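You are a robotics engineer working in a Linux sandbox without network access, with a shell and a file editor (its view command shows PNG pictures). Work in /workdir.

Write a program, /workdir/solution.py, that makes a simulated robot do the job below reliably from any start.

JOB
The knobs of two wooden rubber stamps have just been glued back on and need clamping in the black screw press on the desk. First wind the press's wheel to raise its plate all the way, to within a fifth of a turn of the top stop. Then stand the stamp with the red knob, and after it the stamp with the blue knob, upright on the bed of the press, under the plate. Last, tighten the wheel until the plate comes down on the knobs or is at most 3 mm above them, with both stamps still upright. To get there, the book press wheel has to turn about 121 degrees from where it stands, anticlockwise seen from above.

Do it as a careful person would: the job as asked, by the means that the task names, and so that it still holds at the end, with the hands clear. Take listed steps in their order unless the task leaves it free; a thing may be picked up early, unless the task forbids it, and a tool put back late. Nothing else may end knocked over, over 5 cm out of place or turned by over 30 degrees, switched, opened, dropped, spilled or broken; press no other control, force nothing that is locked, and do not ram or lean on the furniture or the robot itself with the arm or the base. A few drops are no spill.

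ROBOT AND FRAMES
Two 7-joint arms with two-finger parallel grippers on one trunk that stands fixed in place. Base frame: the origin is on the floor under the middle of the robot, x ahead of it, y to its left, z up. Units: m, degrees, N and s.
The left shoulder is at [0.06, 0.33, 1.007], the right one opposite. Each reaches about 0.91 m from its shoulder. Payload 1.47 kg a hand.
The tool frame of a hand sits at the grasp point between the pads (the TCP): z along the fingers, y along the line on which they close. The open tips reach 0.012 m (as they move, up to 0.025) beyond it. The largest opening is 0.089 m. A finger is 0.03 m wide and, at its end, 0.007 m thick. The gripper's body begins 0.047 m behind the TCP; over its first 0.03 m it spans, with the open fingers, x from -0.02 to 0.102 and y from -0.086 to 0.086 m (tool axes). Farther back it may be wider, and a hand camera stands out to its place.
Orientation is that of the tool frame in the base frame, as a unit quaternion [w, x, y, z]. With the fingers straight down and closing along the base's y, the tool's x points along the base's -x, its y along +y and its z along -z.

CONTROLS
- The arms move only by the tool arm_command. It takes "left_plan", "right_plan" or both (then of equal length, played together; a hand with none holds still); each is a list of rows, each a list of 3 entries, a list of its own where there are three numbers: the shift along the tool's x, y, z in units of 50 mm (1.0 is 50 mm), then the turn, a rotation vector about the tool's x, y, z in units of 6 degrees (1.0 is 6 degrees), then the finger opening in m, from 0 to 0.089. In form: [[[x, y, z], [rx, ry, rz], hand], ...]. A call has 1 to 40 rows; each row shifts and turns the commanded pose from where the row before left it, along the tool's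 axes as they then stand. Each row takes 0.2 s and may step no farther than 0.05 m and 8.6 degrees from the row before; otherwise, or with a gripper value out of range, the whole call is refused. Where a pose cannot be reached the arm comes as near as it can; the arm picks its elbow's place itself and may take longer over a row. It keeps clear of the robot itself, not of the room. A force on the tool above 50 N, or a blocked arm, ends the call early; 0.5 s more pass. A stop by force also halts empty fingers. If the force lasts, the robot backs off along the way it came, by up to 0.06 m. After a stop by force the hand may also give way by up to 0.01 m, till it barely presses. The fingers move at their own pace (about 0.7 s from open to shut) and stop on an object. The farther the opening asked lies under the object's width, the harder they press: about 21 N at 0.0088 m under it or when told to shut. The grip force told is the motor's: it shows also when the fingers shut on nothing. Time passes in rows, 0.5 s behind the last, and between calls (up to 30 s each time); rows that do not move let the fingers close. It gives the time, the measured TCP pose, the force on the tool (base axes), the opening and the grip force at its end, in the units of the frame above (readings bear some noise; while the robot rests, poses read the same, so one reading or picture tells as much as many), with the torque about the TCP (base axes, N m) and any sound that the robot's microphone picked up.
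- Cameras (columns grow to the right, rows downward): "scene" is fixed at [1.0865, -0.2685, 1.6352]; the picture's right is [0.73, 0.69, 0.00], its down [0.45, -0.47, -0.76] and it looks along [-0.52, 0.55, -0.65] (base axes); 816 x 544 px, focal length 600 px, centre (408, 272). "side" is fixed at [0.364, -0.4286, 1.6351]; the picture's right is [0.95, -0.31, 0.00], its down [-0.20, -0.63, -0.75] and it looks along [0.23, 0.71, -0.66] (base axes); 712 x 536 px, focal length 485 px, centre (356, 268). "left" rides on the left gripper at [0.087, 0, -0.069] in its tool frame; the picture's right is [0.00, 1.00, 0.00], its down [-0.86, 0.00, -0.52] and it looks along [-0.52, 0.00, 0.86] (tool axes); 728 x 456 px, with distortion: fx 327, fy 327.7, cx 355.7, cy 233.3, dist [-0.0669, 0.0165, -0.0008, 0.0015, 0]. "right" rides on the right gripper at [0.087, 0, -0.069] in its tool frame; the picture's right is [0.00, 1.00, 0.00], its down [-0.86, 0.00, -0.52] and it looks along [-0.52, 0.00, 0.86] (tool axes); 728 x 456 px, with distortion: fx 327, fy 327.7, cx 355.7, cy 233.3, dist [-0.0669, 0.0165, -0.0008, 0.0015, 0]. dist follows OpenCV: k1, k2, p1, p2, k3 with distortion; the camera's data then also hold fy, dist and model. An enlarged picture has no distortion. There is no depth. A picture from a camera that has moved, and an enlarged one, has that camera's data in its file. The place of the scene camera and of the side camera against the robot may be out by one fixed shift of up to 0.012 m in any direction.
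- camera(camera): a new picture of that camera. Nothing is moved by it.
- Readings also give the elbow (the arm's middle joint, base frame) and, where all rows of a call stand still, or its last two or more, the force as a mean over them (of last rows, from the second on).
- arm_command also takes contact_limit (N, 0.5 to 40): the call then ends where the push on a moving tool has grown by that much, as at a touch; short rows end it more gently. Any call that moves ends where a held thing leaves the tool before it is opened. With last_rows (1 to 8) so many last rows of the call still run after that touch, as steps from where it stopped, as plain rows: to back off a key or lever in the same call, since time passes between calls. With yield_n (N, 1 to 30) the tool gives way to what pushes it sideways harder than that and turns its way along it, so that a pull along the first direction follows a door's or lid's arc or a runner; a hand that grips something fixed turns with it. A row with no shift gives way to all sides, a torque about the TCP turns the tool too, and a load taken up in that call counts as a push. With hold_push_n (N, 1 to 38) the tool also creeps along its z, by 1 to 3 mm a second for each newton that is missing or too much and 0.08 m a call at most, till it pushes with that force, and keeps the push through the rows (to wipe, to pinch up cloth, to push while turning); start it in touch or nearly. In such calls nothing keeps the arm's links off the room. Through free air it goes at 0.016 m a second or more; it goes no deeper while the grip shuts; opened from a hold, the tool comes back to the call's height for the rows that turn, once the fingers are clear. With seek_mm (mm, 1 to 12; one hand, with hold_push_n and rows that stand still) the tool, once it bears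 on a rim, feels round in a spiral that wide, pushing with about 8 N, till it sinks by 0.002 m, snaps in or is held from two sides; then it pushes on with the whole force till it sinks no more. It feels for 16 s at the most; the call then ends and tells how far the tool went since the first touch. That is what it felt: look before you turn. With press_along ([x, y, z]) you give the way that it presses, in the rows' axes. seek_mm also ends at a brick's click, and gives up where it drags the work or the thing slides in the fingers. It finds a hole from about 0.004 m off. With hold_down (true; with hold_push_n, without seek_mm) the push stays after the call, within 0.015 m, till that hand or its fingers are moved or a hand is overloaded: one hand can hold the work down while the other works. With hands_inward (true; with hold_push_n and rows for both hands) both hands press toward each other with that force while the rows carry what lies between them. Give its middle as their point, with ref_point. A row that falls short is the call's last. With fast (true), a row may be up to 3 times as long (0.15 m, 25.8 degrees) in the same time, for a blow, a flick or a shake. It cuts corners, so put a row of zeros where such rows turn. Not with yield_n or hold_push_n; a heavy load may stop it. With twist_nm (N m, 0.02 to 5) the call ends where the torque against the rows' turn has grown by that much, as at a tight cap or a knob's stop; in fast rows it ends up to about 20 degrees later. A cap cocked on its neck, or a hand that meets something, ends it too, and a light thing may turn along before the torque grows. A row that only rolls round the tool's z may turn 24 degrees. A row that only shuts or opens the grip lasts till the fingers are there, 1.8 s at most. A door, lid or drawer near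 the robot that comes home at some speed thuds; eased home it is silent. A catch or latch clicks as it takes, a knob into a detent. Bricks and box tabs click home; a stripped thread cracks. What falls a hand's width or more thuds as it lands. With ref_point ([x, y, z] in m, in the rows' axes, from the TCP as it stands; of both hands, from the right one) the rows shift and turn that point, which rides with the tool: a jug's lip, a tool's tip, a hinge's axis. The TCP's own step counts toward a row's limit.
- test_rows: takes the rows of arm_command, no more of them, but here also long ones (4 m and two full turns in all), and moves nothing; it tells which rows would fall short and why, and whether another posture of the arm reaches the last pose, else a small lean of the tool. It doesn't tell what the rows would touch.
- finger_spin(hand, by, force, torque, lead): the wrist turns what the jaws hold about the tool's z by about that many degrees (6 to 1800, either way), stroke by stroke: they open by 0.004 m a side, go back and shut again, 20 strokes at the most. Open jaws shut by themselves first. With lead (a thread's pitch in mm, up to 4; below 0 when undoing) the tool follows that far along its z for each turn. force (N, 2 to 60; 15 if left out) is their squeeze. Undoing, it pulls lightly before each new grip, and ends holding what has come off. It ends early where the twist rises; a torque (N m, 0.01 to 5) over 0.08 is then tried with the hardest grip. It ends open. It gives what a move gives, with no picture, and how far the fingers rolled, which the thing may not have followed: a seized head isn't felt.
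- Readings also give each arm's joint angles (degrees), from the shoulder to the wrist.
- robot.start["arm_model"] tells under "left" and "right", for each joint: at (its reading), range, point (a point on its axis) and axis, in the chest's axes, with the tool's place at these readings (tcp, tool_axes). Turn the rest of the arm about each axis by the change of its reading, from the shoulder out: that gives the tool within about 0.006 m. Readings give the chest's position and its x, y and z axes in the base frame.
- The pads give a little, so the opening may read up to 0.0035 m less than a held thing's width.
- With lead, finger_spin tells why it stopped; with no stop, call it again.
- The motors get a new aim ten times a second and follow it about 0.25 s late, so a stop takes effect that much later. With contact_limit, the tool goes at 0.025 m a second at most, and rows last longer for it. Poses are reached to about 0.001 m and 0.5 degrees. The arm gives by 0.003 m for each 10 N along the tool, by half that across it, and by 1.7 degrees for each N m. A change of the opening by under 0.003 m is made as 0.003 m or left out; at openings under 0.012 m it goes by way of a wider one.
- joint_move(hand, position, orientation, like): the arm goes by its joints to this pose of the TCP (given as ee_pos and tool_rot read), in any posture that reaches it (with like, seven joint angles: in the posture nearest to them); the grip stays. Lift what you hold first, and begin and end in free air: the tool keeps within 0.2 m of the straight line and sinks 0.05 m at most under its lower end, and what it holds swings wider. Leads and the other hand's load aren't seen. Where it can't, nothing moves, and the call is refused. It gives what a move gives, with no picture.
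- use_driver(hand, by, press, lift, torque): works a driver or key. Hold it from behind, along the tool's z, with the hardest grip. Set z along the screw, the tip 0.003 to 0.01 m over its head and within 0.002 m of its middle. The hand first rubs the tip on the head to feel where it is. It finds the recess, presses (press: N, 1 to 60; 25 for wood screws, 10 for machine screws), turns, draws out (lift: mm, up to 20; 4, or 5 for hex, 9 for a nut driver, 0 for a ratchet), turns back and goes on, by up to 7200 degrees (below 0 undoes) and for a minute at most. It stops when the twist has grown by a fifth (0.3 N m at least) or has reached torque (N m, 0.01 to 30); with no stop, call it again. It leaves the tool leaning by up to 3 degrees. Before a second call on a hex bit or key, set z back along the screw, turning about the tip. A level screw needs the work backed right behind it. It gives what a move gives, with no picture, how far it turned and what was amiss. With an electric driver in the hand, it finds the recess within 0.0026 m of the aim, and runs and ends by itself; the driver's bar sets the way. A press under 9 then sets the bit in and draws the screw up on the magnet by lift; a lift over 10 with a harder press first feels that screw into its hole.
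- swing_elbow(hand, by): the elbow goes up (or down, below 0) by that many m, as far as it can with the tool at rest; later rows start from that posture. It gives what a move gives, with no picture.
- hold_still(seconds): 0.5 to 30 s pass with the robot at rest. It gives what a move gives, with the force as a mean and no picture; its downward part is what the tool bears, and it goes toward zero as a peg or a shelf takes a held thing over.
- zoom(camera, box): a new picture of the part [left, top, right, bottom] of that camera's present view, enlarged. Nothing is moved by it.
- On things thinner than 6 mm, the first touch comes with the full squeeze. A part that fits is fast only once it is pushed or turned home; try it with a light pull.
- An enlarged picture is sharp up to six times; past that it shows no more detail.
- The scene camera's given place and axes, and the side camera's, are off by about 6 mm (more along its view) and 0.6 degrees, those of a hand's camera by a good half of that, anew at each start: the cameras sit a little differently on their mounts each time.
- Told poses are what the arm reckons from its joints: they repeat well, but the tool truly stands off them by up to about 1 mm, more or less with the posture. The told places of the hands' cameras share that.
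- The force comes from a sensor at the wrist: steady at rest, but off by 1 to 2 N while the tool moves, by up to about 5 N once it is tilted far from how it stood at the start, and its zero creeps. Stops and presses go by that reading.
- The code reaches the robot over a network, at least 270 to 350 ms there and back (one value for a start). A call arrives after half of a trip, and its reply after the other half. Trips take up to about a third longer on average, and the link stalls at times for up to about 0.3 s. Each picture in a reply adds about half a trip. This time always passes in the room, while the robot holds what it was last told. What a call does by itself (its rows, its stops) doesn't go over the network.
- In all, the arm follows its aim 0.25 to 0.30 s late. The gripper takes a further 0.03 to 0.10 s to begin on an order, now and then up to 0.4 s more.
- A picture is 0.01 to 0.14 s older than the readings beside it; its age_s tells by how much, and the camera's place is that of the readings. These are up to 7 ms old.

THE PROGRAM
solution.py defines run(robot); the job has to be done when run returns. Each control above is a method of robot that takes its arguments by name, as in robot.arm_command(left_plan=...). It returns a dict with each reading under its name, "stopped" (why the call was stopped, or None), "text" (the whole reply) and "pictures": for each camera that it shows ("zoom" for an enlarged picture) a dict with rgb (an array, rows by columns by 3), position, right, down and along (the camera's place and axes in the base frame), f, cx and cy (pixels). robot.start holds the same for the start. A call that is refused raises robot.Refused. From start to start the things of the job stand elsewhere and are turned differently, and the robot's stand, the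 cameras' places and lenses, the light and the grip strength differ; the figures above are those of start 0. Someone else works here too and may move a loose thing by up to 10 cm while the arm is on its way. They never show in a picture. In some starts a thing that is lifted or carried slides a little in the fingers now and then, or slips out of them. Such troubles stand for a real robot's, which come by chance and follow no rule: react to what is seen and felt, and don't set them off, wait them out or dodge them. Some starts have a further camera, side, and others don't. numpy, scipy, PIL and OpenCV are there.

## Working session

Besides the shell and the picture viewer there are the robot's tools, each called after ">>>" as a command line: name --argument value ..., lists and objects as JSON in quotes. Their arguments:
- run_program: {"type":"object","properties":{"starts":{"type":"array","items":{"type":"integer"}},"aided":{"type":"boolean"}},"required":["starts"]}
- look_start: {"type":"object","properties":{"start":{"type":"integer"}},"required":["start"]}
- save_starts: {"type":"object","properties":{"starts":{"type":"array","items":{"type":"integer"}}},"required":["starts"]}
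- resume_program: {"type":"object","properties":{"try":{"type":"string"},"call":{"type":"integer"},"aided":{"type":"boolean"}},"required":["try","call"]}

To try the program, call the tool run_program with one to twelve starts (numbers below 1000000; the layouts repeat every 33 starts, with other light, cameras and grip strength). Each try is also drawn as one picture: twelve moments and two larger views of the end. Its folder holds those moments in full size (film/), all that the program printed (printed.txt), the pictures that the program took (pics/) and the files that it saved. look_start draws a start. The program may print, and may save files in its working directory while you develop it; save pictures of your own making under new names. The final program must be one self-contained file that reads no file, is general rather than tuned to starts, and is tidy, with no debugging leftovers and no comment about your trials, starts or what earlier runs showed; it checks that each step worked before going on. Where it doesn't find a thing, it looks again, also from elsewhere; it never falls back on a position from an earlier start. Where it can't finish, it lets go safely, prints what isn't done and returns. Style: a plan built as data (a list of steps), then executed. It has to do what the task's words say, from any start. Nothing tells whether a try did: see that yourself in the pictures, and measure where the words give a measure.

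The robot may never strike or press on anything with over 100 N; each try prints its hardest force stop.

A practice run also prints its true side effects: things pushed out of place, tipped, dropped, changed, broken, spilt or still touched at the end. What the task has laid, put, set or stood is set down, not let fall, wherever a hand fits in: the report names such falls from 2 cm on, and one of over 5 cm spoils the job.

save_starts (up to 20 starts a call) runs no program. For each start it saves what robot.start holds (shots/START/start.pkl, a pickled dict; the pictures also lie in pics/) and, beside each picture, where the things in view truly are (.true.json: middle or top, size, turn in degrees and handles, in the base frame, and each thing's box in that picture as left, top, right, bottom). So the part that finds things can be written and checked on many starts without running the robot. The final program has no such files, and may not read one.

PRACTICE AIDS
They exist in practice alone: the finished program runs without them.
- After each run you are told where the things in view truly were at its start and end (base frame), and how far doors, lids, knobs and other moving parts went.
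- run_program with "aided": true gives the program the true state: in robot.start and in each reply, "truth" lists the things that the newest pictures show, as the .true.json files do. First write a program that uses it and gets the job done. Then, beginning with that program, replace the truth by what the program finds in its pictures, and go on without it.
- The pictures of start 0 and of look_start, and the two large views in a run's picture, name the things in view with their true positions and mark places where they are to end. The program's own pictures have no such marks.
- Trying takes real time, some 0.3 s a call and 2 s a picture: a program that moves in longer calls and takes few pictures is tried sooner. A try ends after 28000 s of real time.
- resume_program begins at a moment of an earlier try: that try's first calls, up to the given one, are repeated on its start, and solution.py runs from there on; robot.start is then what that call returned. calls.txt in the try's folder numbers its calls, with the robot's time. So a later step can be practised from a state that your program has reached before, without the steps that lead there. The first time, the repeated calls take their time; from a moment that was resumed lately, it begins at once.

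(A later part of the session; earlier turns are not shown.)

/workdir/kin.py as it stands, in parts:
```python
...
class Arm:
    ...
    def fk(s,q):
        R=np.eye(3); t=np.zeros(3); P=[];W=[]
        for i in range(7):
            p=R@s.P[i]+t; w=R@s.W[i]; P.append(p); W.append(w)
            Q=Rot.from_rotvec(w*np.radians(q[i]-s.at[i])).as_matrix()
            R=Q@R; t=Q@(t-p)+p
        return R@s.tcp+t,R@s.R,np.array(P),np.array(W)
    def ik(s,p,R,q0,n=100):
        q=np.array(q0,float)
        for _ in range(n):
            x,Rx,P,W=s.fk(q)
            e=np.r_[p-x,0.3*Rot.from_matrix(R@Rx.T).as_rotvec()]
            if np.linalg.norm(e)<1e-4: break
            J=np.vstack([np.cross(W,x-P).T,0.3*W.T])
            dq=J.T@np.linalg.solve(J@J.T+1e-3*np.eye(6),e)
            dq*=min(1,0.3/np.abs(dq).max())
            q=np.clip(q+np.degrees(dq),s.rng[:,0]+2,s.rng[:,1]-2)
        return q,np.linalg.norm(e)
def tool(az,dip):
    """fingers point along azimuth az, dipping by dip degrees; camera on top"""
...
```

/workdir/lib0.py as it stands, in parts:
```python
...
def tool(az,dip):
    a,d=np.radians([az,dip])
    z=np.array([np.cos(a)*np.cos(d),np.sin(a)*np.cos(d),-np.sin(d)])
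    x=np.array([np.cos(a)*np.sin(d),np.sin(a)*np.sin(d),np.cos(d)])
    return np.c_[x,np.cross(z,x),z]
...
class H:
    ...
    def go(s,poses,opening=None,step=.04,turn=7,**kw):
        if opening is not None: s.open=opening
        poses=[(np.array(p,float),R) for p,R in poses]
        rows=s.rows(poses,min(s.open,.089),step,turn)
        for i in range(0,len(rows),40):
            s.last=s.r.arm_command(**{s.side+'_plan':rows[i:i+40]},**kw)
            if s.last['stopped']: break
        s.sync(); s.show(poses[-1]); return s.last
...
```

View /workdir/view/a.png

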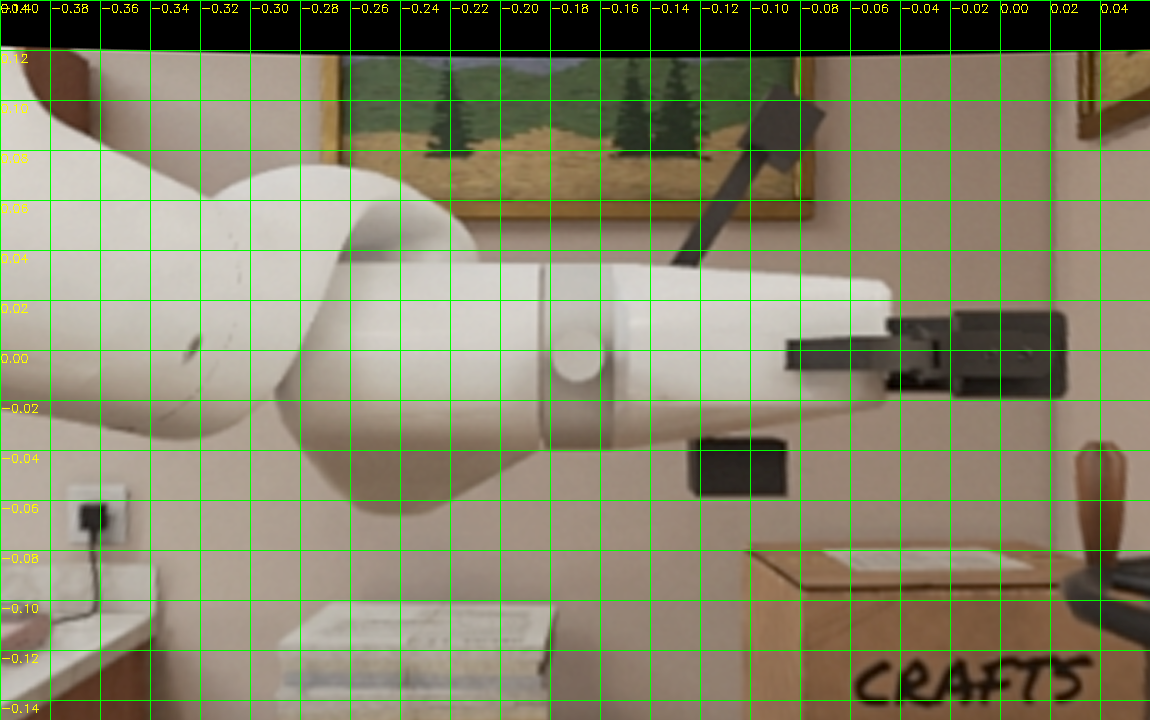

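```bash
cd /workdir; cat > nulltest.py <<'E'
import re,sys
from kin import *
np.set_printoptions(precision=1,suppress=True,linewidth=170)
st=pickle.load(open('shots/0/start.pkl','rb')); a=Arm(st,'left')
for f in sys.argv[1:]:
    Q=[np.array(eval(re.search(r' q (\[.*?\])',l).group(1))) for l in open(f) if ' left [' in l]
    for q0,q1 in zip(Q,Q[1:]):
        p0,R0,_,_=a.fk(q0); p1,R1,P,W=a.fk(q1); q=q0.copy(); rv=Rot.from_matrix(R0.T@R1).as_rotvec()
        for t in np.linspace(0,1,30)[1:]: q,e=a.ik(p0+t*(p1-p0),R0@Rot.from_rotvec(rv*t).as_matrix(),q)
        J=np.vstack([np.cross(W,p1-P).T,0.3*W.T]); n=np.linalg.svd(J)[2][-1]; n*=np.sign(n[0])
        print(q1,'diff',q1-q,'null %.1f'%((q1-q)@n),'moved %.0f'%np.linalg.norm(q1-q0),np.round(n*10), 'elbow',P[3]*100)
E
python3 nulltest.py runs/004_start0/printed.txt runs/005_start0/printed.txt
```

```text
[ 66.1 -14.1 -69.1 159.7  -2.8 -63.8 -11.8] diff [-0.9  0.7  0.6 -0.  -0.4 -0.1  0.9] null -1.6 moved 128 [ 6. -4. -4.  0.  2.  0. -5.] elbow [  8.3  39.8 129.6]
[ 102.9  -87.7 -105.3  157.3  -14.7  -80.9  -82.1] diff [  66.9 -132.7  -60.3    4.6  -15.3   12.1 -112. ] null -137.3 moved 116 [ 2.  6. -2. -0. -1. -1.  7.] elbow [ 17.5  60.5 100.5]
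[ 105.1  -96.3 -122.6  149.4  -33.7  -79.5  -79.7] diff [ 0.4  0.5 -0.2 -0.1  0.  -0.3  0.6] null 1.0 moved 28 [ 4.  6. -2. -1.  0. -3.  6.] elbow [17.8 59.7 94.7]
[ 109.5  -97.7 -117.9  140.8  -29.9  -75.1  -78.2] diff [ 0.1  0.1 -0.1 -0.   0.  -0.1  0.2] null 0.2 moved 12 [ 3.  6. -2. -1.  0. -3.  6.] elbow [19.9 58.5 94.3]
[  64.  -110.4 -113.3  133.3  -67.    -2.8  -53.7] diff [-0.  -0.1  0.  -0.  -0.2  0.1  0.2] null -0.3 moved 98 [ 1.  2. -0.  1.  7. -2. -6.] elbow [-1.4 59.1 88.5]
[ 119.5 -115.5  -97.9  149.4  -12.5  -94.5 -107.4] diff [-0.2 -1.5  0.4  0.  -0.3 -1.5 -1.3] null -1.8 moved 134 [ 1.  7. -2. -0.  2. -1.  7.] elbow [23.4 53.2 87.4]
[ 118.9 -115.7  -93.4  150.9   -8.2  -94.5 -109.8] diff [-0.1 -1.7  0.6  0.  -0.3 -1.5 -1.6] null -2.3 moved 7 [ 1.  7. -2. -0.  2. -1.  7.] elbow [23.3 53.5 87.7]
[ 164.7  -55.9  -86.    28.3   86.5  -65.5 -162.2] diff [ -2.1   4.4 -20.3   1.8  20.3   5.2   2.6] null -29.7 moved 183 [ 1. -2.  7. -1. -7. -2. -1.] elbow [ 30.6  34.3 117.4]
[-107.8  -60.5   71.3  138.1  -28.9  -68.3   78.6] diff [ 0.  0. -0. -0. -0.  0. -0.] null 0.0 moved 0 [ 3.  6.  2.  1.  0.  3. -7.] elbow [ 18.3  11.  116.6]
[-130.   -44.    78.   110.2  -72.2  -58.    98.4] diff [ 0.2  0.8  0.3  0.1 -0.4  0.7 -0.3] null 1.2 moved 63 [ 2.  6.  3.  1. -3.  6. -3.] elbow [ 22.5  21.3 122.5]
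[-141.9  -47.    91.1   98.7  -69.1  -53.2  100.7] diff [ 0.   0.9  0.7  0.1 -0.5  0.8 -0.5] null 1.6 moved 22 [ 0.  6.  5.  1. -3.  5. -3.] elbow [ 26.1  23.9 120.6]
[-141.9  -47.    91.3   98.8  -68.7  -53.2  100.5] diff [ 0.  0.  0.  0.  0.  0. -0.] null 0.0 moved 0 [ 0.  6.  5.  1. -3.  5. -3.] elbow [ 26.1  23.9 120.6]
[-137.2  -47.4   87.6  103.   -68.2  -53.5  100.2] diff [-0.1 -0.9 -0.7 -0.1  0.4 -0.8  0.5] null -1.6 moved 7 [ 1.  6.  4.  1. -3.  5. -4.] elbow [ 25.3  22.3 120.7]
[-131.4  -46.9   84.3  107.8  -68.3  -52.8   99.5] diff [ 0.1  0.4  0.2  0.1 -0.1  0.3 -0.2] null 0.6 moved 8 [ 1.  6.  4.  1. -2.  5. -4.] elbow [ 23.8  20.7 121.1]
[-126.8  -46.6   81.9  111.3  -68.1  -52.7   98.4] diff [ 0.1  0.5  0.2  0.1 -0.2  0.4 -0.3] null 0.7 moved 6 [ 2.  6.  3.  1. -2.  5. -4.] elbow [ 22.6  19.5 121.4]
[-121.9  -48.1   79.   113.4  -68.1  -52.    99.8] diff [-0.2 -0.6 -0.2 -0.1  0.2 -0.5  0.3] null -0.9 moved 6 [ 2.  6.  3.  1. -2.  5. -4.] elbow [ 21.5  17.8 121. ]
[-118.6  -48.4   78.1  113.8  -68.8  -50.2  101.6] diff [ 0.1  0.4  0.2  0.1 -0.1  0.4 -0.3] null 0.7 moved 4 [ 2.  6.  3.  1. -2.  6. -4.] elbow [ 20.6  16.9 121. ]
[-115.9  -48.7   78.1  112.5  -70.7  -47.6  105. ] diff [ 0.2  0.5  0.2  0.1 -0.2  0.4 -0.3] null 0.8 moved 6 [ 2.  6.  3.  1. -2.  6. -4.] elbow [ 19.9  16.1 120.9]
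[-114.8  -50.    77.7  111.3  -72.   -46.3  109. ] diff [-0.3 -0.8 -0.4 -0.1  0.2 -0.7  0.5] null -1.3 moved 5 [ 2.  6.  3.  1. -2.  6. -4.] elbow [ 19.7  15.4 120.4]
[-114.1  -50.2   78.9  109.   -73.2  -44.1  111.2] diff [ 0.2  0.5  0.3  0.1 -0.2  0.5 -0.3] null 0.9 moved 4 [ 2.  6.  3.  1. -2.  6. -4.] elbow [ 19.6  15.1 120.2]
[-114.2  -50.9   79.7  106.1  -75.3  -43.   115.8] diff [-0.2 -0.5 -0.3 -0.1  0.2 -0.5  0.3] null -0.9 moved 6 [ 2.  6.  3.  1. -3.  6. -3.] elbow [ 19.8  14.9 119.9]
[-115.2  -51.2   81.7  102.   -77.7  -41.   120.1] diff [ 0.1  0.3  0.2  0.  -0.2  0.3 -0.1] null 0.5 moved 7 [ 1.  6.  4.  1. -3.  6. -3.] elbow [ 20.2  15.  119.7]
[-117.9  -51.8   84.2   96.4  -80.7  -39.8  125. ] diff [ 0.   0.2  0.2  0.  -0.2  0.2 -0.1] null 0.4 moved 9 [ 1.  6.  4.  1. -4.  5. -2.] elbow [ 21.2  15.4 119.2]
[-121.7  -53.    86.6   89.7  -83.9  -39.2  131.3] diff [ 0.   0.2  0.2 -0.  -0.2  0.2 -0. ] null 0.3 moved 11 [ 1.  5.  5.  0. -4.  5. -1.] elbow [ 22.6  16.  118.6]
[-126.5  -54.7   88.8   82.1  -86.4  -39.6  136.9] diff [-0.   0.1  0.1 -0.  -0.1  0.1  0. ] null 0.2 moved 11 [ 0.  5.  5.  0. -5.  5. -1.] elbow [ 24.4  17.  117.7]
[-123.7  -52.9   88.    87.3  -84.4  -39.8  131.6] diff [ 0.   0.1  0.1  0.1 -0.   0.1 -0.1] null 0.2 moved 8 [ 0.  5.  5.  0. -5.  5. -1.] elbow [ 23.2  16.6 118.5]
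[-114.9  -49.9   82.9  101.7  -78.6  -39.7  119.6] diff [ 0.1  0.6  0.4  0.1 -0.2  0.5 -0.3] null 0.9 moved 22 [ 1.  6.  4.  1. -3.  6. -3.] elbow [ 20.   15.2 120.1]
[-112.2  -48.8   78.9  110.   -73.9  -43.5  110.5] diff [-0.  -0.1 -0.   0.   0.1 -0.1 -0. ] null -0.1 moved 15 [ 2.  6.  3.  1. -2.  6. -3.] elbow [ 18.8  15.2 120.8]
[-115.1  -47.6   77.8  114.6  -69.7  -47.6  102.3] diff [ 0.   0.1  0.1  0.   0.   0.1 -0.1] null 0.2 moved 12 [ 2.  6.  2.  1. -2.  6. -4.] elbow [ 19.5  16.3 121.3]
[-122.6  -45.9   80.9  112.4  -69.2  -49.9   99.5] diff [-0. -0. -0. -0.  0. -0.  0.] null -0.1 moved 9 [ 2.  6.  3.  1. -2.  6. -4.] elbow [ 21.4  18.6 121.7]
[-131.7  -45.2   86.   107.2  -69.   -51.7   98.5] diff [-0.  -0.1 -0.1 -0.   0.  -0.1  0.1] null -0.2 moved 12 [ 1.  6.  4.  1. -2.  5. -4.] elbow [ 23.5  21.2 121.6]
[-141.8  -45.7   92.5   99.2  -69.2  -51.9   99.6] diff [-0.   0.5  0.4  0.  -0.3  0.4 -0.3] null -0.9 moved 14 [ 0. -6. -5. -1.  3. -5.  3.] elbow [ 25.8  24.1 121. ]
[-152.4  -48.3   98.9   86.6  -71.2  -51.3  105.2] diff [-0.1  0.3  0.4  0.  -0.2  0.3 -0.2] null -0.6 moved 19 [ 1. -5. -6. -1.  4. -4.  3.] elbow [ 28.2  27.2 119.6]
[-162.4  -52.7  103.7   70.   -74.9  -49.9  116.2] diff [-0.   0.1  0.1 -0.  -0.1  0.1  0. ] null -0.2 moved 24 [ 1. -4. -6. -1.  5. -4.  2.] elbow [ 30.5  30.6 117.5]
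[-175.2  -59.9  105.5   42.4  -82.1  -48.8  137.5] diff [-2.2  2.2  6.7 -0.5 -6.   2.4 -0.3] null -9.6 moved 39 [ 1. -2. -7. -0.  6. -3.  1.] elbow [ 32.4  35.9 114.2]
[-175.2  -62.7   98.7   41.   -75.8  -50.7  138.7] diff [-2.2  0.7  2.4 -1.1 -2.4  0.9  0.4] null -3.4 moved 10 [ 0. -2. -7. -1.  6. -2.  2.] elbow [ 32.7  36.  113.4]
[-176.4  -63.1   98.7   38.2  -76.7  -50.4  140.9] diff [-3.4  0.4  2.  -2.5 -2.4  0.7  1.5] null -2.7 moved 4 [ 0. -2. -7. -1.  6. -2.  1.] elbow [ 32.7  36.5 113.3]
[-175.8  -63.3   98.2   38.6  -76.7  -49.5  141. ] diff [-2.8  0.2  1.5 -2.  -1.8  0.5  1.3] null -2.0 moved 1 [ 0. -2. -7. -1.  6. -2.  1.] elbow [ 32.8  36.2 113.2]
[-177.3  -63.8   97.8   34.6  -78.5  -48.9  145.2] diff [-4.3 -0.3  0.7 -4.3 -1.8  0.2  3.1] null 0.6 moved 6 [ 0.  2.  7.  1. -6.  2. -1.] elbow [ 32.8  36.9 113. ]
[-177.4  -64.9   94.9   32.9  -77.7  -48.6  147.9] diff [-4.4 -1.2 -2.3 -5.2  0.5 -0.7  4.1] null -3.9 moved 5 [ 0.  2.  7.  1. -6.  2. -2.] elbow [ 32.9  37.  112.7]
[-175.6  -63.7   97.5   35.9  -79.5  -47.7  145.7] diff [-2.6 -0.1  0.5 -2.5 -1.2  0.1  1.8] null 0.6 moved 5 [ 0.  2.  7.  1. -6.  2. -1.] elbow [ 32.9  36.1 113.1]
[-176.5  -63.6   97.4   34.2  -80.1  -48.   147.1] diff [-3.5 -0.3  0.4 -3.7 -1.4  0.1  2.7] null 0.3 moved 2 [ 0.  2.  7.  1. -6.  2. -1.] elbow [ 32.8  36.6 113.1]
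```

```bash
cd /workdir; cat lib0.py > solution.py; sed -n '3,26p' kin.py >> solution.py; cat >> solution.py <<'E'
def truth(robot,cam='scene'):
    r=robot.camera(camera=cam)
    for t in r['truth']:
        if 'wheel' in t['name']: print('   wheel',t['now'],'crank az',270-t['now'],t['handles'])
        elif 'stamp' in t['name'] or 'platen' in t['name']: print('   ',t)
def run(robot):
    L=H(robot,'left'); A=Arm(robot.start,'left')
    def jm(p,R,seed):
        q,e=A.ik(np.array(p),R,seed); print('want',q.round(1),e); L.jm(p,R,like=q)
    c=np.array([.79,.36,1.10])
    def at(a): return c+.11*np.array([np.cos(np.radians(a)),np.sin(np.radians(a)),0])
    R=tool(0,25)
    jm([.60,.42,1.2],R,[0,0,0,120,0,0,0])
    L.go([(at(129.5)-.07*R[:,2],R)],.07)
    L.go([(at(129.5),R)],.07)
    L.go([(L.p,R)],.015)
    L.go([(at(a),R) for a in np.arange(134.5,256,5)])
    for a in (262,268,274,280):
        L.go([(at(a),R)],contact_limit=10); truth(robot)
        if L.last['stopped']: break
    L.go([(L.p,R)],.07)
    L.go([(L.p+[0,0,.07],R),([.55,.3,1.17],R)],.07)
    R=tool(-20,15); s=np.array([.63,.17,.76])
    jm([.56,.2,.95],R,[20,20,0,130,0,-60,0]); robot.camera(camera='left')
    L.go([(s+[0,0,.12],R)],.07); robot.camera(camera='left')
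    for h in(.08,.07,.06,.05,.043):
        L.go([(s+[0,0,h],R)],.05); L.go([(L.p,R)],.0); print('  h',h); truth(robot,'left'); L.go([(L.p,R)],.05)
    L.go([(s+[0,0,.13],R)],.05)
    R=tool(0,15)
    L.go([([.62,.36,.89],R)],.0)
    L.go([([.62,.36,.83],R),([.665,.36,.83],R)],.0)
    L.go([([.665,.36,.78],R)],.0,contact_limit=3); robot.camera(camera='left')
    L.go([([.62,.36,.83],R)],.03)
    for h in(.853,.843):
        L.go([([.66,.36,h],R)],.03)
        L.go([([.76,.36,h],R)],.03,contact_limit=4); robot.camera(camera='left')
        L.go([([.64,.36,h],R)],.03)
    R=tool(0,8)
    for h in(.853,.843):
        L.go([([.66,.36,h],R)],.03)
        L.go([([.76,.36,h],R)],.03,contact_limit=4); robot.camera(camera='left')
        L.go([([.66,.36,h],R)],.03)
    truth(robot)
E
```

```text
(no output)
```

>>> run_program --starts '[0]' --aided true

```text
start 0: the program crashed; ended at 0 s after 0 calls; force stops 0; side effects: none; picture: runs/006_start0/film.png
truly, at the start (base frame, m): book press wheel middle [0.786, 0.365, 1.046], turned to 140.5 degrees (shut 0.0, open 1425.0); sold stamp middle [0.59, -0.075, 0.8], turned 127.0 degrees; paid stamp middle [0.63, 0.17, 0.8], turned -64.0 degrees
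truly, at the end (base frame, m): book press wheel middle [0.786, 0.365, 1.046], turned to 140.5 degrees (shut 0.0, open 1425.0); sold stamp middle [0.59, -0.075, 0.8], turned 127.0 degrees; paid stamp middle [0.63, 0.17, 0.8], turned -64.0 degrees
truly, parts that move: book press wheel turns from 0 (shut) to 1425 (open) degrees: 140.5 at the start, 140.5 to 140.5 on the way, 140.5 at the end
Traceback (most recent call last):
  File "solution.py", line 79, in run
    jm([.60,.42,1.2],R,[0,0,0,120,0,0,0])
    ~~^^^^^^^^^^^^^^^^^^^^^^^^^^^^^^^^^^^
  File "solution.py", line 75, in jm
    q,e=A.ik(np.array(p),R,seed); print('want',q.round(1),e); L.jm(p,R,like=q)
    ^^^
TypeError: cannot unpack non-iterable NoneType object
```

```bash
cd /workdir; cut -c1-260 $(ls -d runs/* | tail -1)/printed.txt | head -58
```

```text
Traceback (most recent call last):
  File "solution.py", line 79, in run
    jm([.60,.42,1.2],R,[0,0,0,120,0,0,0])
    ~~^^^^^^^^^^^^^^^^^^^^^^^^^^^^^^^^^^^
  File "solution.py", line 75, in jm
    q,e=A.ik(np.array(p),R,seed); print('want',q.round(1),e); L.jm(p,R,like=q)
    ^^^
TypeError: cannot unpack non-iterable NoneType object
```

```bash
cd /workdir; python3 - <<'E'
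s=open('solution.py').read()
s=s.replace("def truth(","        return q,np.linalg.norm(e)\ndef truth(",1)
open('solution.py','w').write(s)
E
```

```text
(no output)
```

>>> run_program --starts '[0]' --aided true

```text
start 0: the program ran to its end; ended at 101 s after 62 calls; force stops 0; side effects: bookpress platen is still touched; pressed on desk with the arm or base; picture: runs/007_start0/film.png
truly, at the start (base frame, m): book press wheel middle [0.786, 0.365, 1.046], turned to 140.5 degrees (shut 0.0, open 1425.0); sold stamp middle [0.59, -0.075, 0.8], turned 127.0 degrees; paid stamp middle [0.63, 0.17, 0.8], turned -64.0 degrees
truly, at the end (base frame, m): book press wheel middle [0.79, 0.354, 1.046], turned to 0.0 degrees (shut 0.0, open 1425.0); sold stamp middle [0.59, -0.075, 0.8], turned 127.0 degrees; paid stamp middle [0.63, 0.17, 0.8], turned -64.0 degrees; book press platen middle [0.79, 0.36, 0.893], slid to 0.0 (shut 0.0, open 0.099); top low filing cabinet drawer middle [0.691, 0.24, 0.488], slid to 0.0 (shut 0.0, open 0.465); expired library card middle [0.89, 0.04, 0.793], turned 90.0 degrees; expired fuel card middle [0.924, 0.04, 0.793], turned 90.0 degrees; backup disc middle [0.952, 0.04, 0.825], turned 90.0 degrees; shredding rack middle [0.944, 0.04, 0.773], turned -90.0 degrees
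truly, parts that move: book press wheel turns from 0 (shut) to 1425 (open) degrees: 140.5 at the start, -0 to 140.6 on the way, 0 at the end; book press platen slides from 0 (shut) to 99 (open) mm: 9.8 at the start, 0 to 9.8 on the way, 0 at the end; top low filing cabinet drawer slides from 0 (shut) to 465 (open) mm: 0 at the start, 0 to 0 on the way, 0 at the end; typewriter q key slides from 0 (shut) to 5 (open) mm: -0 at the start, -0 to -0 on the way, -0 at the end; typewriter a key slides from 0 (shut) to 5 (open) mm: -0 at the start, -0 to -0 on the way, -0 at the end; typewriter z key slides from 0 (shut) to 5 (open) mm: -0 at the start, -0 to -0 on the way, -0 at the end; typewriter w key slides from 0 (shut) to 5 (open) mm: -0 at the start, -0 to -0 on the way, -0 at the end; typewriter s key slides from 0 (shut) to 5 (open) mm: -0 at the start, -0 to -0 on the way, -0 at the end
 5.6] stop None
72.2 left [0.6606 0.3597 0.843 ] err [ 0.6 -0.3  0. ] 0.17 F [0.0, 0.1, 0.1] T [-0.03, 0.0, -0.04] w 0.0301 0.1 q [1.5, 46.8, -7.3, 130.4, -5.1, -72.5, 5.8] stop None
75.9 left [0.722  0.3605 0.8417] err [-38.    0.5  -1.3] 0.24 F [-0.4, 0.2, -1.5] T [0.0, -0.09, -0.07] w 0.0301 0.0 q [0.9, 51.1, -6.7, 117.4, -5.1, -64.0, 6.4] stop stopped in row 3 (left hand): the force on the tool changed by as much as was asked; the commanded pose now lies on the row's line, as far along as the tool got
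77.8 left [0.6394 0.3598 0.8439] err [-0.6 -0.2  0.9] 0.52 F [-0.1, 0.4, 0.1] T [-0.03, 0.02, -0.08] w 0.0301 0.1 q [1.4, 45.2, -6.9, 134.8, -4.4, -74.9, 5.3] stop None
79.1 left [0.6612 0.3599 0.8535] err [ 1.2 -0.1  0.5] 0.16 F [0.8, 0.2, 0.4] T [-0.04, 0.05, -0.07] w 0.0301 0.0 q [0.9, 50.8, -6.5, 127.6, -3.9, -80.6, 5.0] stop None
82.3 left [0.7125 0.3595 0.8515] err [-47.5  -0.5  -1.5] 0.16 F [-0.2, 0.1, -0.3] T [-0.02, -0.01, -0.07] w 0.0301 0.1 q [0.6, 54.2, -6.0, 116.8, -3.7, -73.2, 5.3] stop stopped in row 2 (left hand): the force on the tool changed by as much as was asked; the commanded pose now lies on the row's line, as far along as the tool got
84.0 left [0.6595 0.3603 0.8547] err [-0.5  0.3  1.7] 0.45 F [-0.1, 0.3, 0.0] T [-0.03, 0.0, -0.07] w 0.0301 0.1 q [0.6, 50.2, -6.2, 128.3, -4.1, -80.3, 5.1] stop None
85.1 left [0.6604 0.36   0.8433] err [0.4 0.  0.3] 0.49 F [0.0, 0.3, 0.1] T [-0.03, 0.01, -0.08] w 0.0301 0.0 q [0.4, 53.1, -5.9, 126.4, -3.9, -82.1, 5.0] stop None
91.5 left [0.724  0.4637 0.8334] err [-36.  103.7  -9.6] 37.59 F [-13.1, -99.1, -119.1] T [5.16, -6.7, 4.31] w 0.0301 0.1 q [17.7, 63.3, -23.0, 106.2, 33.7, -57.7, -19.4] stop stopped in row 3 (left hand): the force on the tool changed by as much as was asked; the commanded pose now lies on the row's line, as far along as the tool got
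100.0 left [0.7074 0.3781 0.848 ] err [47.4 18.1  5. ] 46.32 F [19.5, 14.4, -19.3] T [0.42, 0.27, 0.46] w 0.0301 0.1 q [76.4, 118.3, -83.9, 118.7, -11.8, -5.6, 153.8] stop None
   wheel 0.0 crank az 270.0 [[0.79, 0.25, 1.096]]
    {'name': 'sold stamp', 'centre': [0.59, -0.075, 0.8], 'size': [0.06, 0.03, 0.08], 'yaw': 127.0, 'tilt': 0, 'foot_top_z': [0.76, 0.84]}
    {'name': 'paid stamp', 'centre': [0.63, 0.17, 0.8], 'size': [0.06, 0.03, 0.08], 'yaw': -64.0, 'tilt': 0, 'foot_top_z': [0.76, 0.84]}
    {'name': 'book press platen', 'centre': [0.79, 0.36, 0.893], 'moves': 'slides', 'axis': [0.0, 0.0, -1.0], 'now': 0.0, 'shut_open': [0.0, 0.099]}
```

```bash
cd /workdir; cut -c1-260 $(ls -d runs/* | tail -1)/printed.txt | head -62
```

```text
want [ 12.4 -21.9 -18.5 132.4  21.2   4.1 -29.3] 5.259846726086078e-05
3.2 left [0.6006 0.42   1.1994] err [ 0.6  0.  -0.6] 0.28 F [-0.2, -0.1, -0.3] T [-0.01, -0.07, 0.0] w 0.089 0.0 q [12.4, -21.8, -18.5, 132.2, 21.5, 4.4, -29.5] stop None
4.6 left [0.6563 0.445  1.1305] err [-0.2899  0.1213  0.9167] 0.36 F [-0.2, 0.3, 0.3] T [-0.04, 0.0, -0.07] w 0.0701 0.1 q [63.9, -15.4, -66.0, 127.0, 38.3, -7.9, -51.3] stop None
5.8 left [0.7197 0.4458 1.1   ] err [-0.3314  0.9213  0.    ] 0.11 F [0.6, 1.3, 0.1] T [-0.09, 0.05, -0.14] w 0.0701 0.0 q [111.2, -18.8, -111.4, 116.3, 34.4, -11.0, -50.3] stop None
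7.4 left [0.7199 0.4447 1.1   ] err [ 0.2 -1.1  0. ] 0.11 F [-0.4, -0.7, 0.0] T [0.11, 0.01, 0.1] w 0.023 20.7 q [111.4, -18.7, -111.5, 116.3, 34.4, -11.0, -50.2] stop None
13.2 left [0.7583 0.2593 1.0995] err [-2.3038  5.2993 -0.5   ] 0.94 F [-5.7, 4.4, 0.7] T [0.25, 0.16, 0.05] w 0.0237 19.5 q [161.2, -28.4, -131.2, 89.5, 87.1, -32.7, -96.9] stop None
14.8 left [0.7751 0.2537 1.0995] err [ 0.409   2.6295 -0.5   ] 0.52 F [-5.7, 7.4, 0.1] T [0.3, 0.14, -0.01] w 0.024 19.3 q [161.4, -34.5, -127.1, 82.1, 87.8, -35.9, -103.3] stop None
   wheel 15.3 crank az 254.7 [[0.761, 0.254, 1.096]]
    {'name': 'sold stamp', 'centre': [0.59, -0.075, 0.8], 'size': [0.06, 0.03, 0.08], 'yaw': 127.0, 'tilt': 0, 'foot_top_z': [0.76, 0.84]}
    {'name': 'paid stamp', 'centre': [0.63, 0.17, 0.8], 'size': [0.06, 0.03, 0.08], 'yaw': -64.0, 'tilt': 0, 'foot_top_z': [0.76, 0.84]}
    {'name': 'book press platen', 'centre': [0.79, 0.36, 0.892], 'moves': 'slides', 'axis': [0.0, 0.0, -1.0], 'now': 0.0011, 'shut_open': [0.0, 0.099]}
16.7 left [0.7863 0.2515 1.0993] err [ 0.1389  1.433  -0.7   ] 0.26 F [-5.5, 8.7, 0.0] T [0.27, 0.04, -0.08] w 0.0243 19.4 q [162.5, -37.1, -126.9, 78.1, 88.5, -36.0, -106.5] stop None
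   wheel 10.0 crank az 260.0 [[0.771, 0.252, 1.096]]
    {'name': 'sold stamp', 'centre': [0.59, -0.075, 0.8], 'size': [0.06, 0.03, 0.08], 'yaw': 127.0, 'tilt': 0, 'foot_top_z': [0.76, 0.84]}
    {'name': 'paid stamp', 'centre': [0.63, 0.17, 0.8], 'size': [0.06, 0.03, 0.08], 'yaw': -64.0, 'tilt': 0, 'foot_top_z': [0.76, 0.84]}
    {'name': 'book press platen', 'centre': [0.79, 0.36, 0.893], 'moves': 'slides', 'axis': [0.0, 0.0, -1.0], 'now': 0.0007, 'shut_open': [0.0, 0.099]}
18.5 left [0.7981 0.2501 1.0994] err [ 0.4268 -0.168  -0.6   ] 0.23 F [-5.8, 9.5, -1.4] T [0.09, 0.06, -0.11] w 0.025 18.2 q [164.6, -40.5, -126.5, 72.0, 90.0, -37.5, -111.5] stop None
   wheel 4.4 crank az 265.6 [[0.781, 0.25, 1.096]]
    {'name': 'sold stamp', 'centre': [0.59, -0.075, 0.8], 'size': [0.06, 0.03, 0.08], 'yaw': 127.0, 'tilt': 0, 'foot_top_z': [0.76, 0.84]}
    {'name': 'paid stamp', 'centre': [0.63, 0.17, 0.8], 'size': [0.06, 0.03, 0.08], 'yaw': -64.0, 'tilt': 0, 'foot_top_z': [0.76, 0.84]}
    {'name': 'book press platen', 'centre': [0.79, 0.36, 0.893], 'moves': 'slides', 'axis': [0.0, 0.0, -1.0], 'now': 0.0003, 'shut_open': [0.0, 0.099]}
20.3 left [0.8083 0.2496 1.0992] err [-0.8013 -2.0711 -0.8   ] 0.37 F [-8.8, 8.5, -2.3] T [0.11, 0.0, -0.12] w 0.0253 18.1 q [166.2, -43.8, -125.7, 66.1, 91.6, -38.6, -116.6] stop None
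   wheel -0.0 crank az 270.0 [[0.79, 0.25, 1.096]]
    {'name': 'sold stamp', 'centre': [0.59, -0.075, 0.8], 'size': [0.06, 0.03, 0.08], 'yaw': 127.0, 'tilt': 0, 'foot_top_z': [0.76, 0.84]}
    {'name': 'paid stamp', 'centre': [0.63, 0.17, 0.8], 'size': [0.06, 0.03, 0.08], 'yaw': -64.0, 'tilt': 0, 'foot_top_z': [0.76, 0.84]}
    {'name': 'book press platen', 'centre': [0.79, 0.36, 0.893], 'moves': 'slides', 'axis': [0.0, 0.0, -1.0], 'now': 0.0, 'shut_open': [0.0, 0.099]}
22.7 left [0.8091 0.2426 1.1031] err [ 0.8 -7.   3.9] 0.80 F [0.0, 0.4, 0.0] T [-0.04, 0.0, -0.07] w 0.0701 0.1 q [166.9, -44.2, -125.2, 65.3, 90.9, -39.0, -116.4] stop None
24.4 left [0.8086 0.2421 1.1596] err [258.6 -57.9 -10.4] 0.36 F [0.0, 0.2, 0.1] T [-0.04, 0.0, -0.06] w 0.0701 0.0 q [175.0, -57.2, -99.3, 34.6, 81.0, -55.9, -143.4] stop None
want [ 12.7  17.9  -4.2 154.6 -12.2 -67.9   3. ] 1.7069428268431276e-05
29.1 left [0.5598 0.2003 0.9492] err [-0.2  0.3 -0.8] 0.27 F [0.1, 0.2, 0.1] T [-0.02, 0.01, -0.06] w 0.0701 0.0 q [11.8, 18.0, -3.6, 154.6, -12.7, -68.0, 2.9] stop None
31.0 left [0.6305 0.1702 0.8809] err [0.5 0.2 0.9] 0.23 F [0.1, 0.3, 0.3] T [-0.01, 0.04, -0.07] w 0.0701 0.2 q [13.6, 38.5, -1.5, 135.6, -7.9, -69.3, 1.9] stop None
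32.8 left [0.63   0.1705 0.8393] err [ 0.   0.5 -0.7] 0.42 F [0.1, 0.6, 0.3] T [-0.02, 0.03, -0.09] w 0.0499 0.1 q [13.5, 46.7, -1.4, 131.9, -7.9, -73.7, 0.9] stop None
34.4 left [0.6297 0.1701 0.8396] err [-0.3 -0.4  0.3] 0.45 F [-0.2, 0.3, -0.2] T [-0.05, -0.04, -0.05] w 0.0269 21.2 q [13.5, 46.3, -1.2, 132.1, -7.3, -73.3, 1.2] stop None
  h 0.08
   wheel 0.0 crank az 270.0 [[0.79, 0.25, 1.096]]
    {'name': 'sold stamp', 'centre': [0.59, -0.075, 0.8], 'size': [0.06, 0.03, 0.08], 'yaw': 127.0, 'tilt': 0, 'foot_top_z': [0.76, 0.84]}
    {'name': 'paid stamp', 'centre': [0.63, 0.17, 0.8], 'size': [0.06, 0.03, 0.08], 'yaw': -64.0, 'tilt': 0, 'foot_top_z': [0.76, 0.84]}
    {'name': 'book press platen', 'centre': [0.79, 0.36, 0.893], 'moves': 'slides', 'axis': [0.0, 0.0, -1.0], 'now': 0.0, 'shut_open': [0.0, 0.099]}
35.9 left [0.6298 0.1703 0.8393] err [ 0.1  0.2 -0.3] 0.44 F [-0.1, 0.3, 0.1] T [-0.03, 0.0, -0.07] w 0.0496 0.0 q [13.4, 47.0, -1.4, 131.7, -8.1, -74.2, 1.1] stop None
37.0 left [0.6297 0.17   0.8307] err [-0.3  0.   0.7] 0.35 F [0.0, 0.6, -0.1] T [-0.04, -0.02, -0.1] w 0.0496 0.0 q [13.2, 48.1, -1.3, 131.1, -8.2, -74.1, 1.2] stop None
38.5 left [0.6296 0.1697 0.831 ] err [-0.1 -0.3  0.3] 0.35 F [0.1, 0.6, 1.7] T [-0.09, -0.03, -0.06] w 0.0272 21.1 q [13.6, 48.3, -1.2, 131.0, -7.1, -74.5, 0.7] stop None
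  h 0.07
   wheel 0.0 crank az 270.0 [[0.79, 0.25, 1.096]]
    {'name': 'sold stamp', 'centre': [0.59, -0.075, 0.8], 'size': [0.06, 0.03, 0.08], 'yaw': 127.0, 'tilt': 0, 'foot_top_z': [0.76, 0.84]}
    {'name': 'paid stamp', 'centre': [0.63, 0.17, 0.8], 'size': [0.06, 0.03, 0.08], 'yaw': -64.0, 'tilt': 0, 'foot_top_z': [0.76, 0.84]}
    {'name': 'book press platen', 'centre': [0.79, 0.36, 0.893], 'moves': 'slides', 'axis': [0.0, 0.0, -1.0], 'now': 0.0, 'shut_open': [0.0, 0.099]}
40.0 left [0.6292 0.1698 0.8304] err [-0.4  0.1 -0.6] 0.41 F [-0.1, 0.5, 0.1] T [-0.04, -0.01, -0.09] w 0.0499 0.1 q [13.4, 48.2, -1.0, 131.2, -7.4, -74.2, 1.2] stop None
41.0 left [0.6304 0.1705 0.8209] err [0.4 0.5 0.9] 0.40 F [-0.3, 0.3, 0.2] T [-0.02, 0.0, -0.05] w 0.0499 0.0 q [13.3, 50.4, -1.3, 129.7, -8.0, -75.4, 0.8] stop None
42.6 left [0.6312 0.1701 0.8203] err [ 0.8 -0.4 -0.6] 0.33 F [-0.6, -0.2, 0.8] T [-0.02, 0.03, -0.06] w 0.0272 21.3 q [13.3, 50.2, -1.0, 129.7, -7.6, -74.8, 1.1] stop None
  h 0.06
   wheel 0.0 crank az 270.0 [[0.79, 0.25, 1.096]]
    {'name': 'sold stamp', 'centre': [0.59, -0.075, 0.8], 'size': [0.06, 0.03, 0.08], 'yaw': 127.0, 'tilt': 0, 'foot_top_z': [0.76, 0.84]}
    {'name': 'paid stamp', 'centre': [0.631, 0.17, 0.8], 'size': [0.06, 0.03, 0.08], 'yaw': -64.0, 'tilt': 1, 'foot_top_z': [0.76, 0.841]}
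    {'name': 'book press platen', 'centre': [0.79, 0.36, 0.893], 'moves': 'slides', 'axis': [0.0, 0.0, -1.0], 'now': 0.0, 'shut_open': [0.0, 0.099]}
44.6 left [0.6312 0.1702 0.8201] err [ 0.   0.1 -0.2] 0.40 F [0.0, 0.2, 0.1] T [-0.02, 0.0, -0.04] w 0.0499 0.1 q [13.3, 50.8, -1.1, 129.4, -7.4, -75.7, 0.8] stop None
45.6 left [0.6298 0.1699 0.8104] err [-0.2 -0.1  0.4] 0.21 F [-0.1, 0.4, 0.1] T [-0.03, 0.0, -0.07] w 0.0499 0.1 q [13.5, 52.3, -1.1, 128.8, -7.2, -76.2, 0.5] stop None
47.2 left [0.6296 0.1695 0.8105] err [-0.2 -0.4  0.1] 0.16 F [-0.1, -0.2, 1.6] T [0.0, -0.02, -0.07] w 0.0272 20.7 q [13.4, 52.1, -1.0, 128.9, -7.3, -76.0, 0.7] stop None
  h 0.05
   wheel 0.0 crank az 270.0 [[0.79, 0.25, 1.096]]
    {'name': 'sold stamp', 'centre': [0.59, -0.075, 0.8], 'size': [0.06, 0.03, 0.08], 'yaw': 127.0, 'tilt': 0, 'foot_top_z': [0.76, 0.84]}
    {'name': 'paid stamp', 'centre': [0.63, 0.169, 0.8], 'size': [0.06, 0.03, 0.08], 'yaw': -64.0, 'tilt': 0, 'foot_top_z': [0.76, 0.84]}
    {'name': 'book press platen', 'centre': [0.79, 0.36, 0.893], 'moves': 'slides', 'axis': [0.0, 0.0, -1.0], 'now': 0.0, 'shut_open': [0.0, 0.099]}
```

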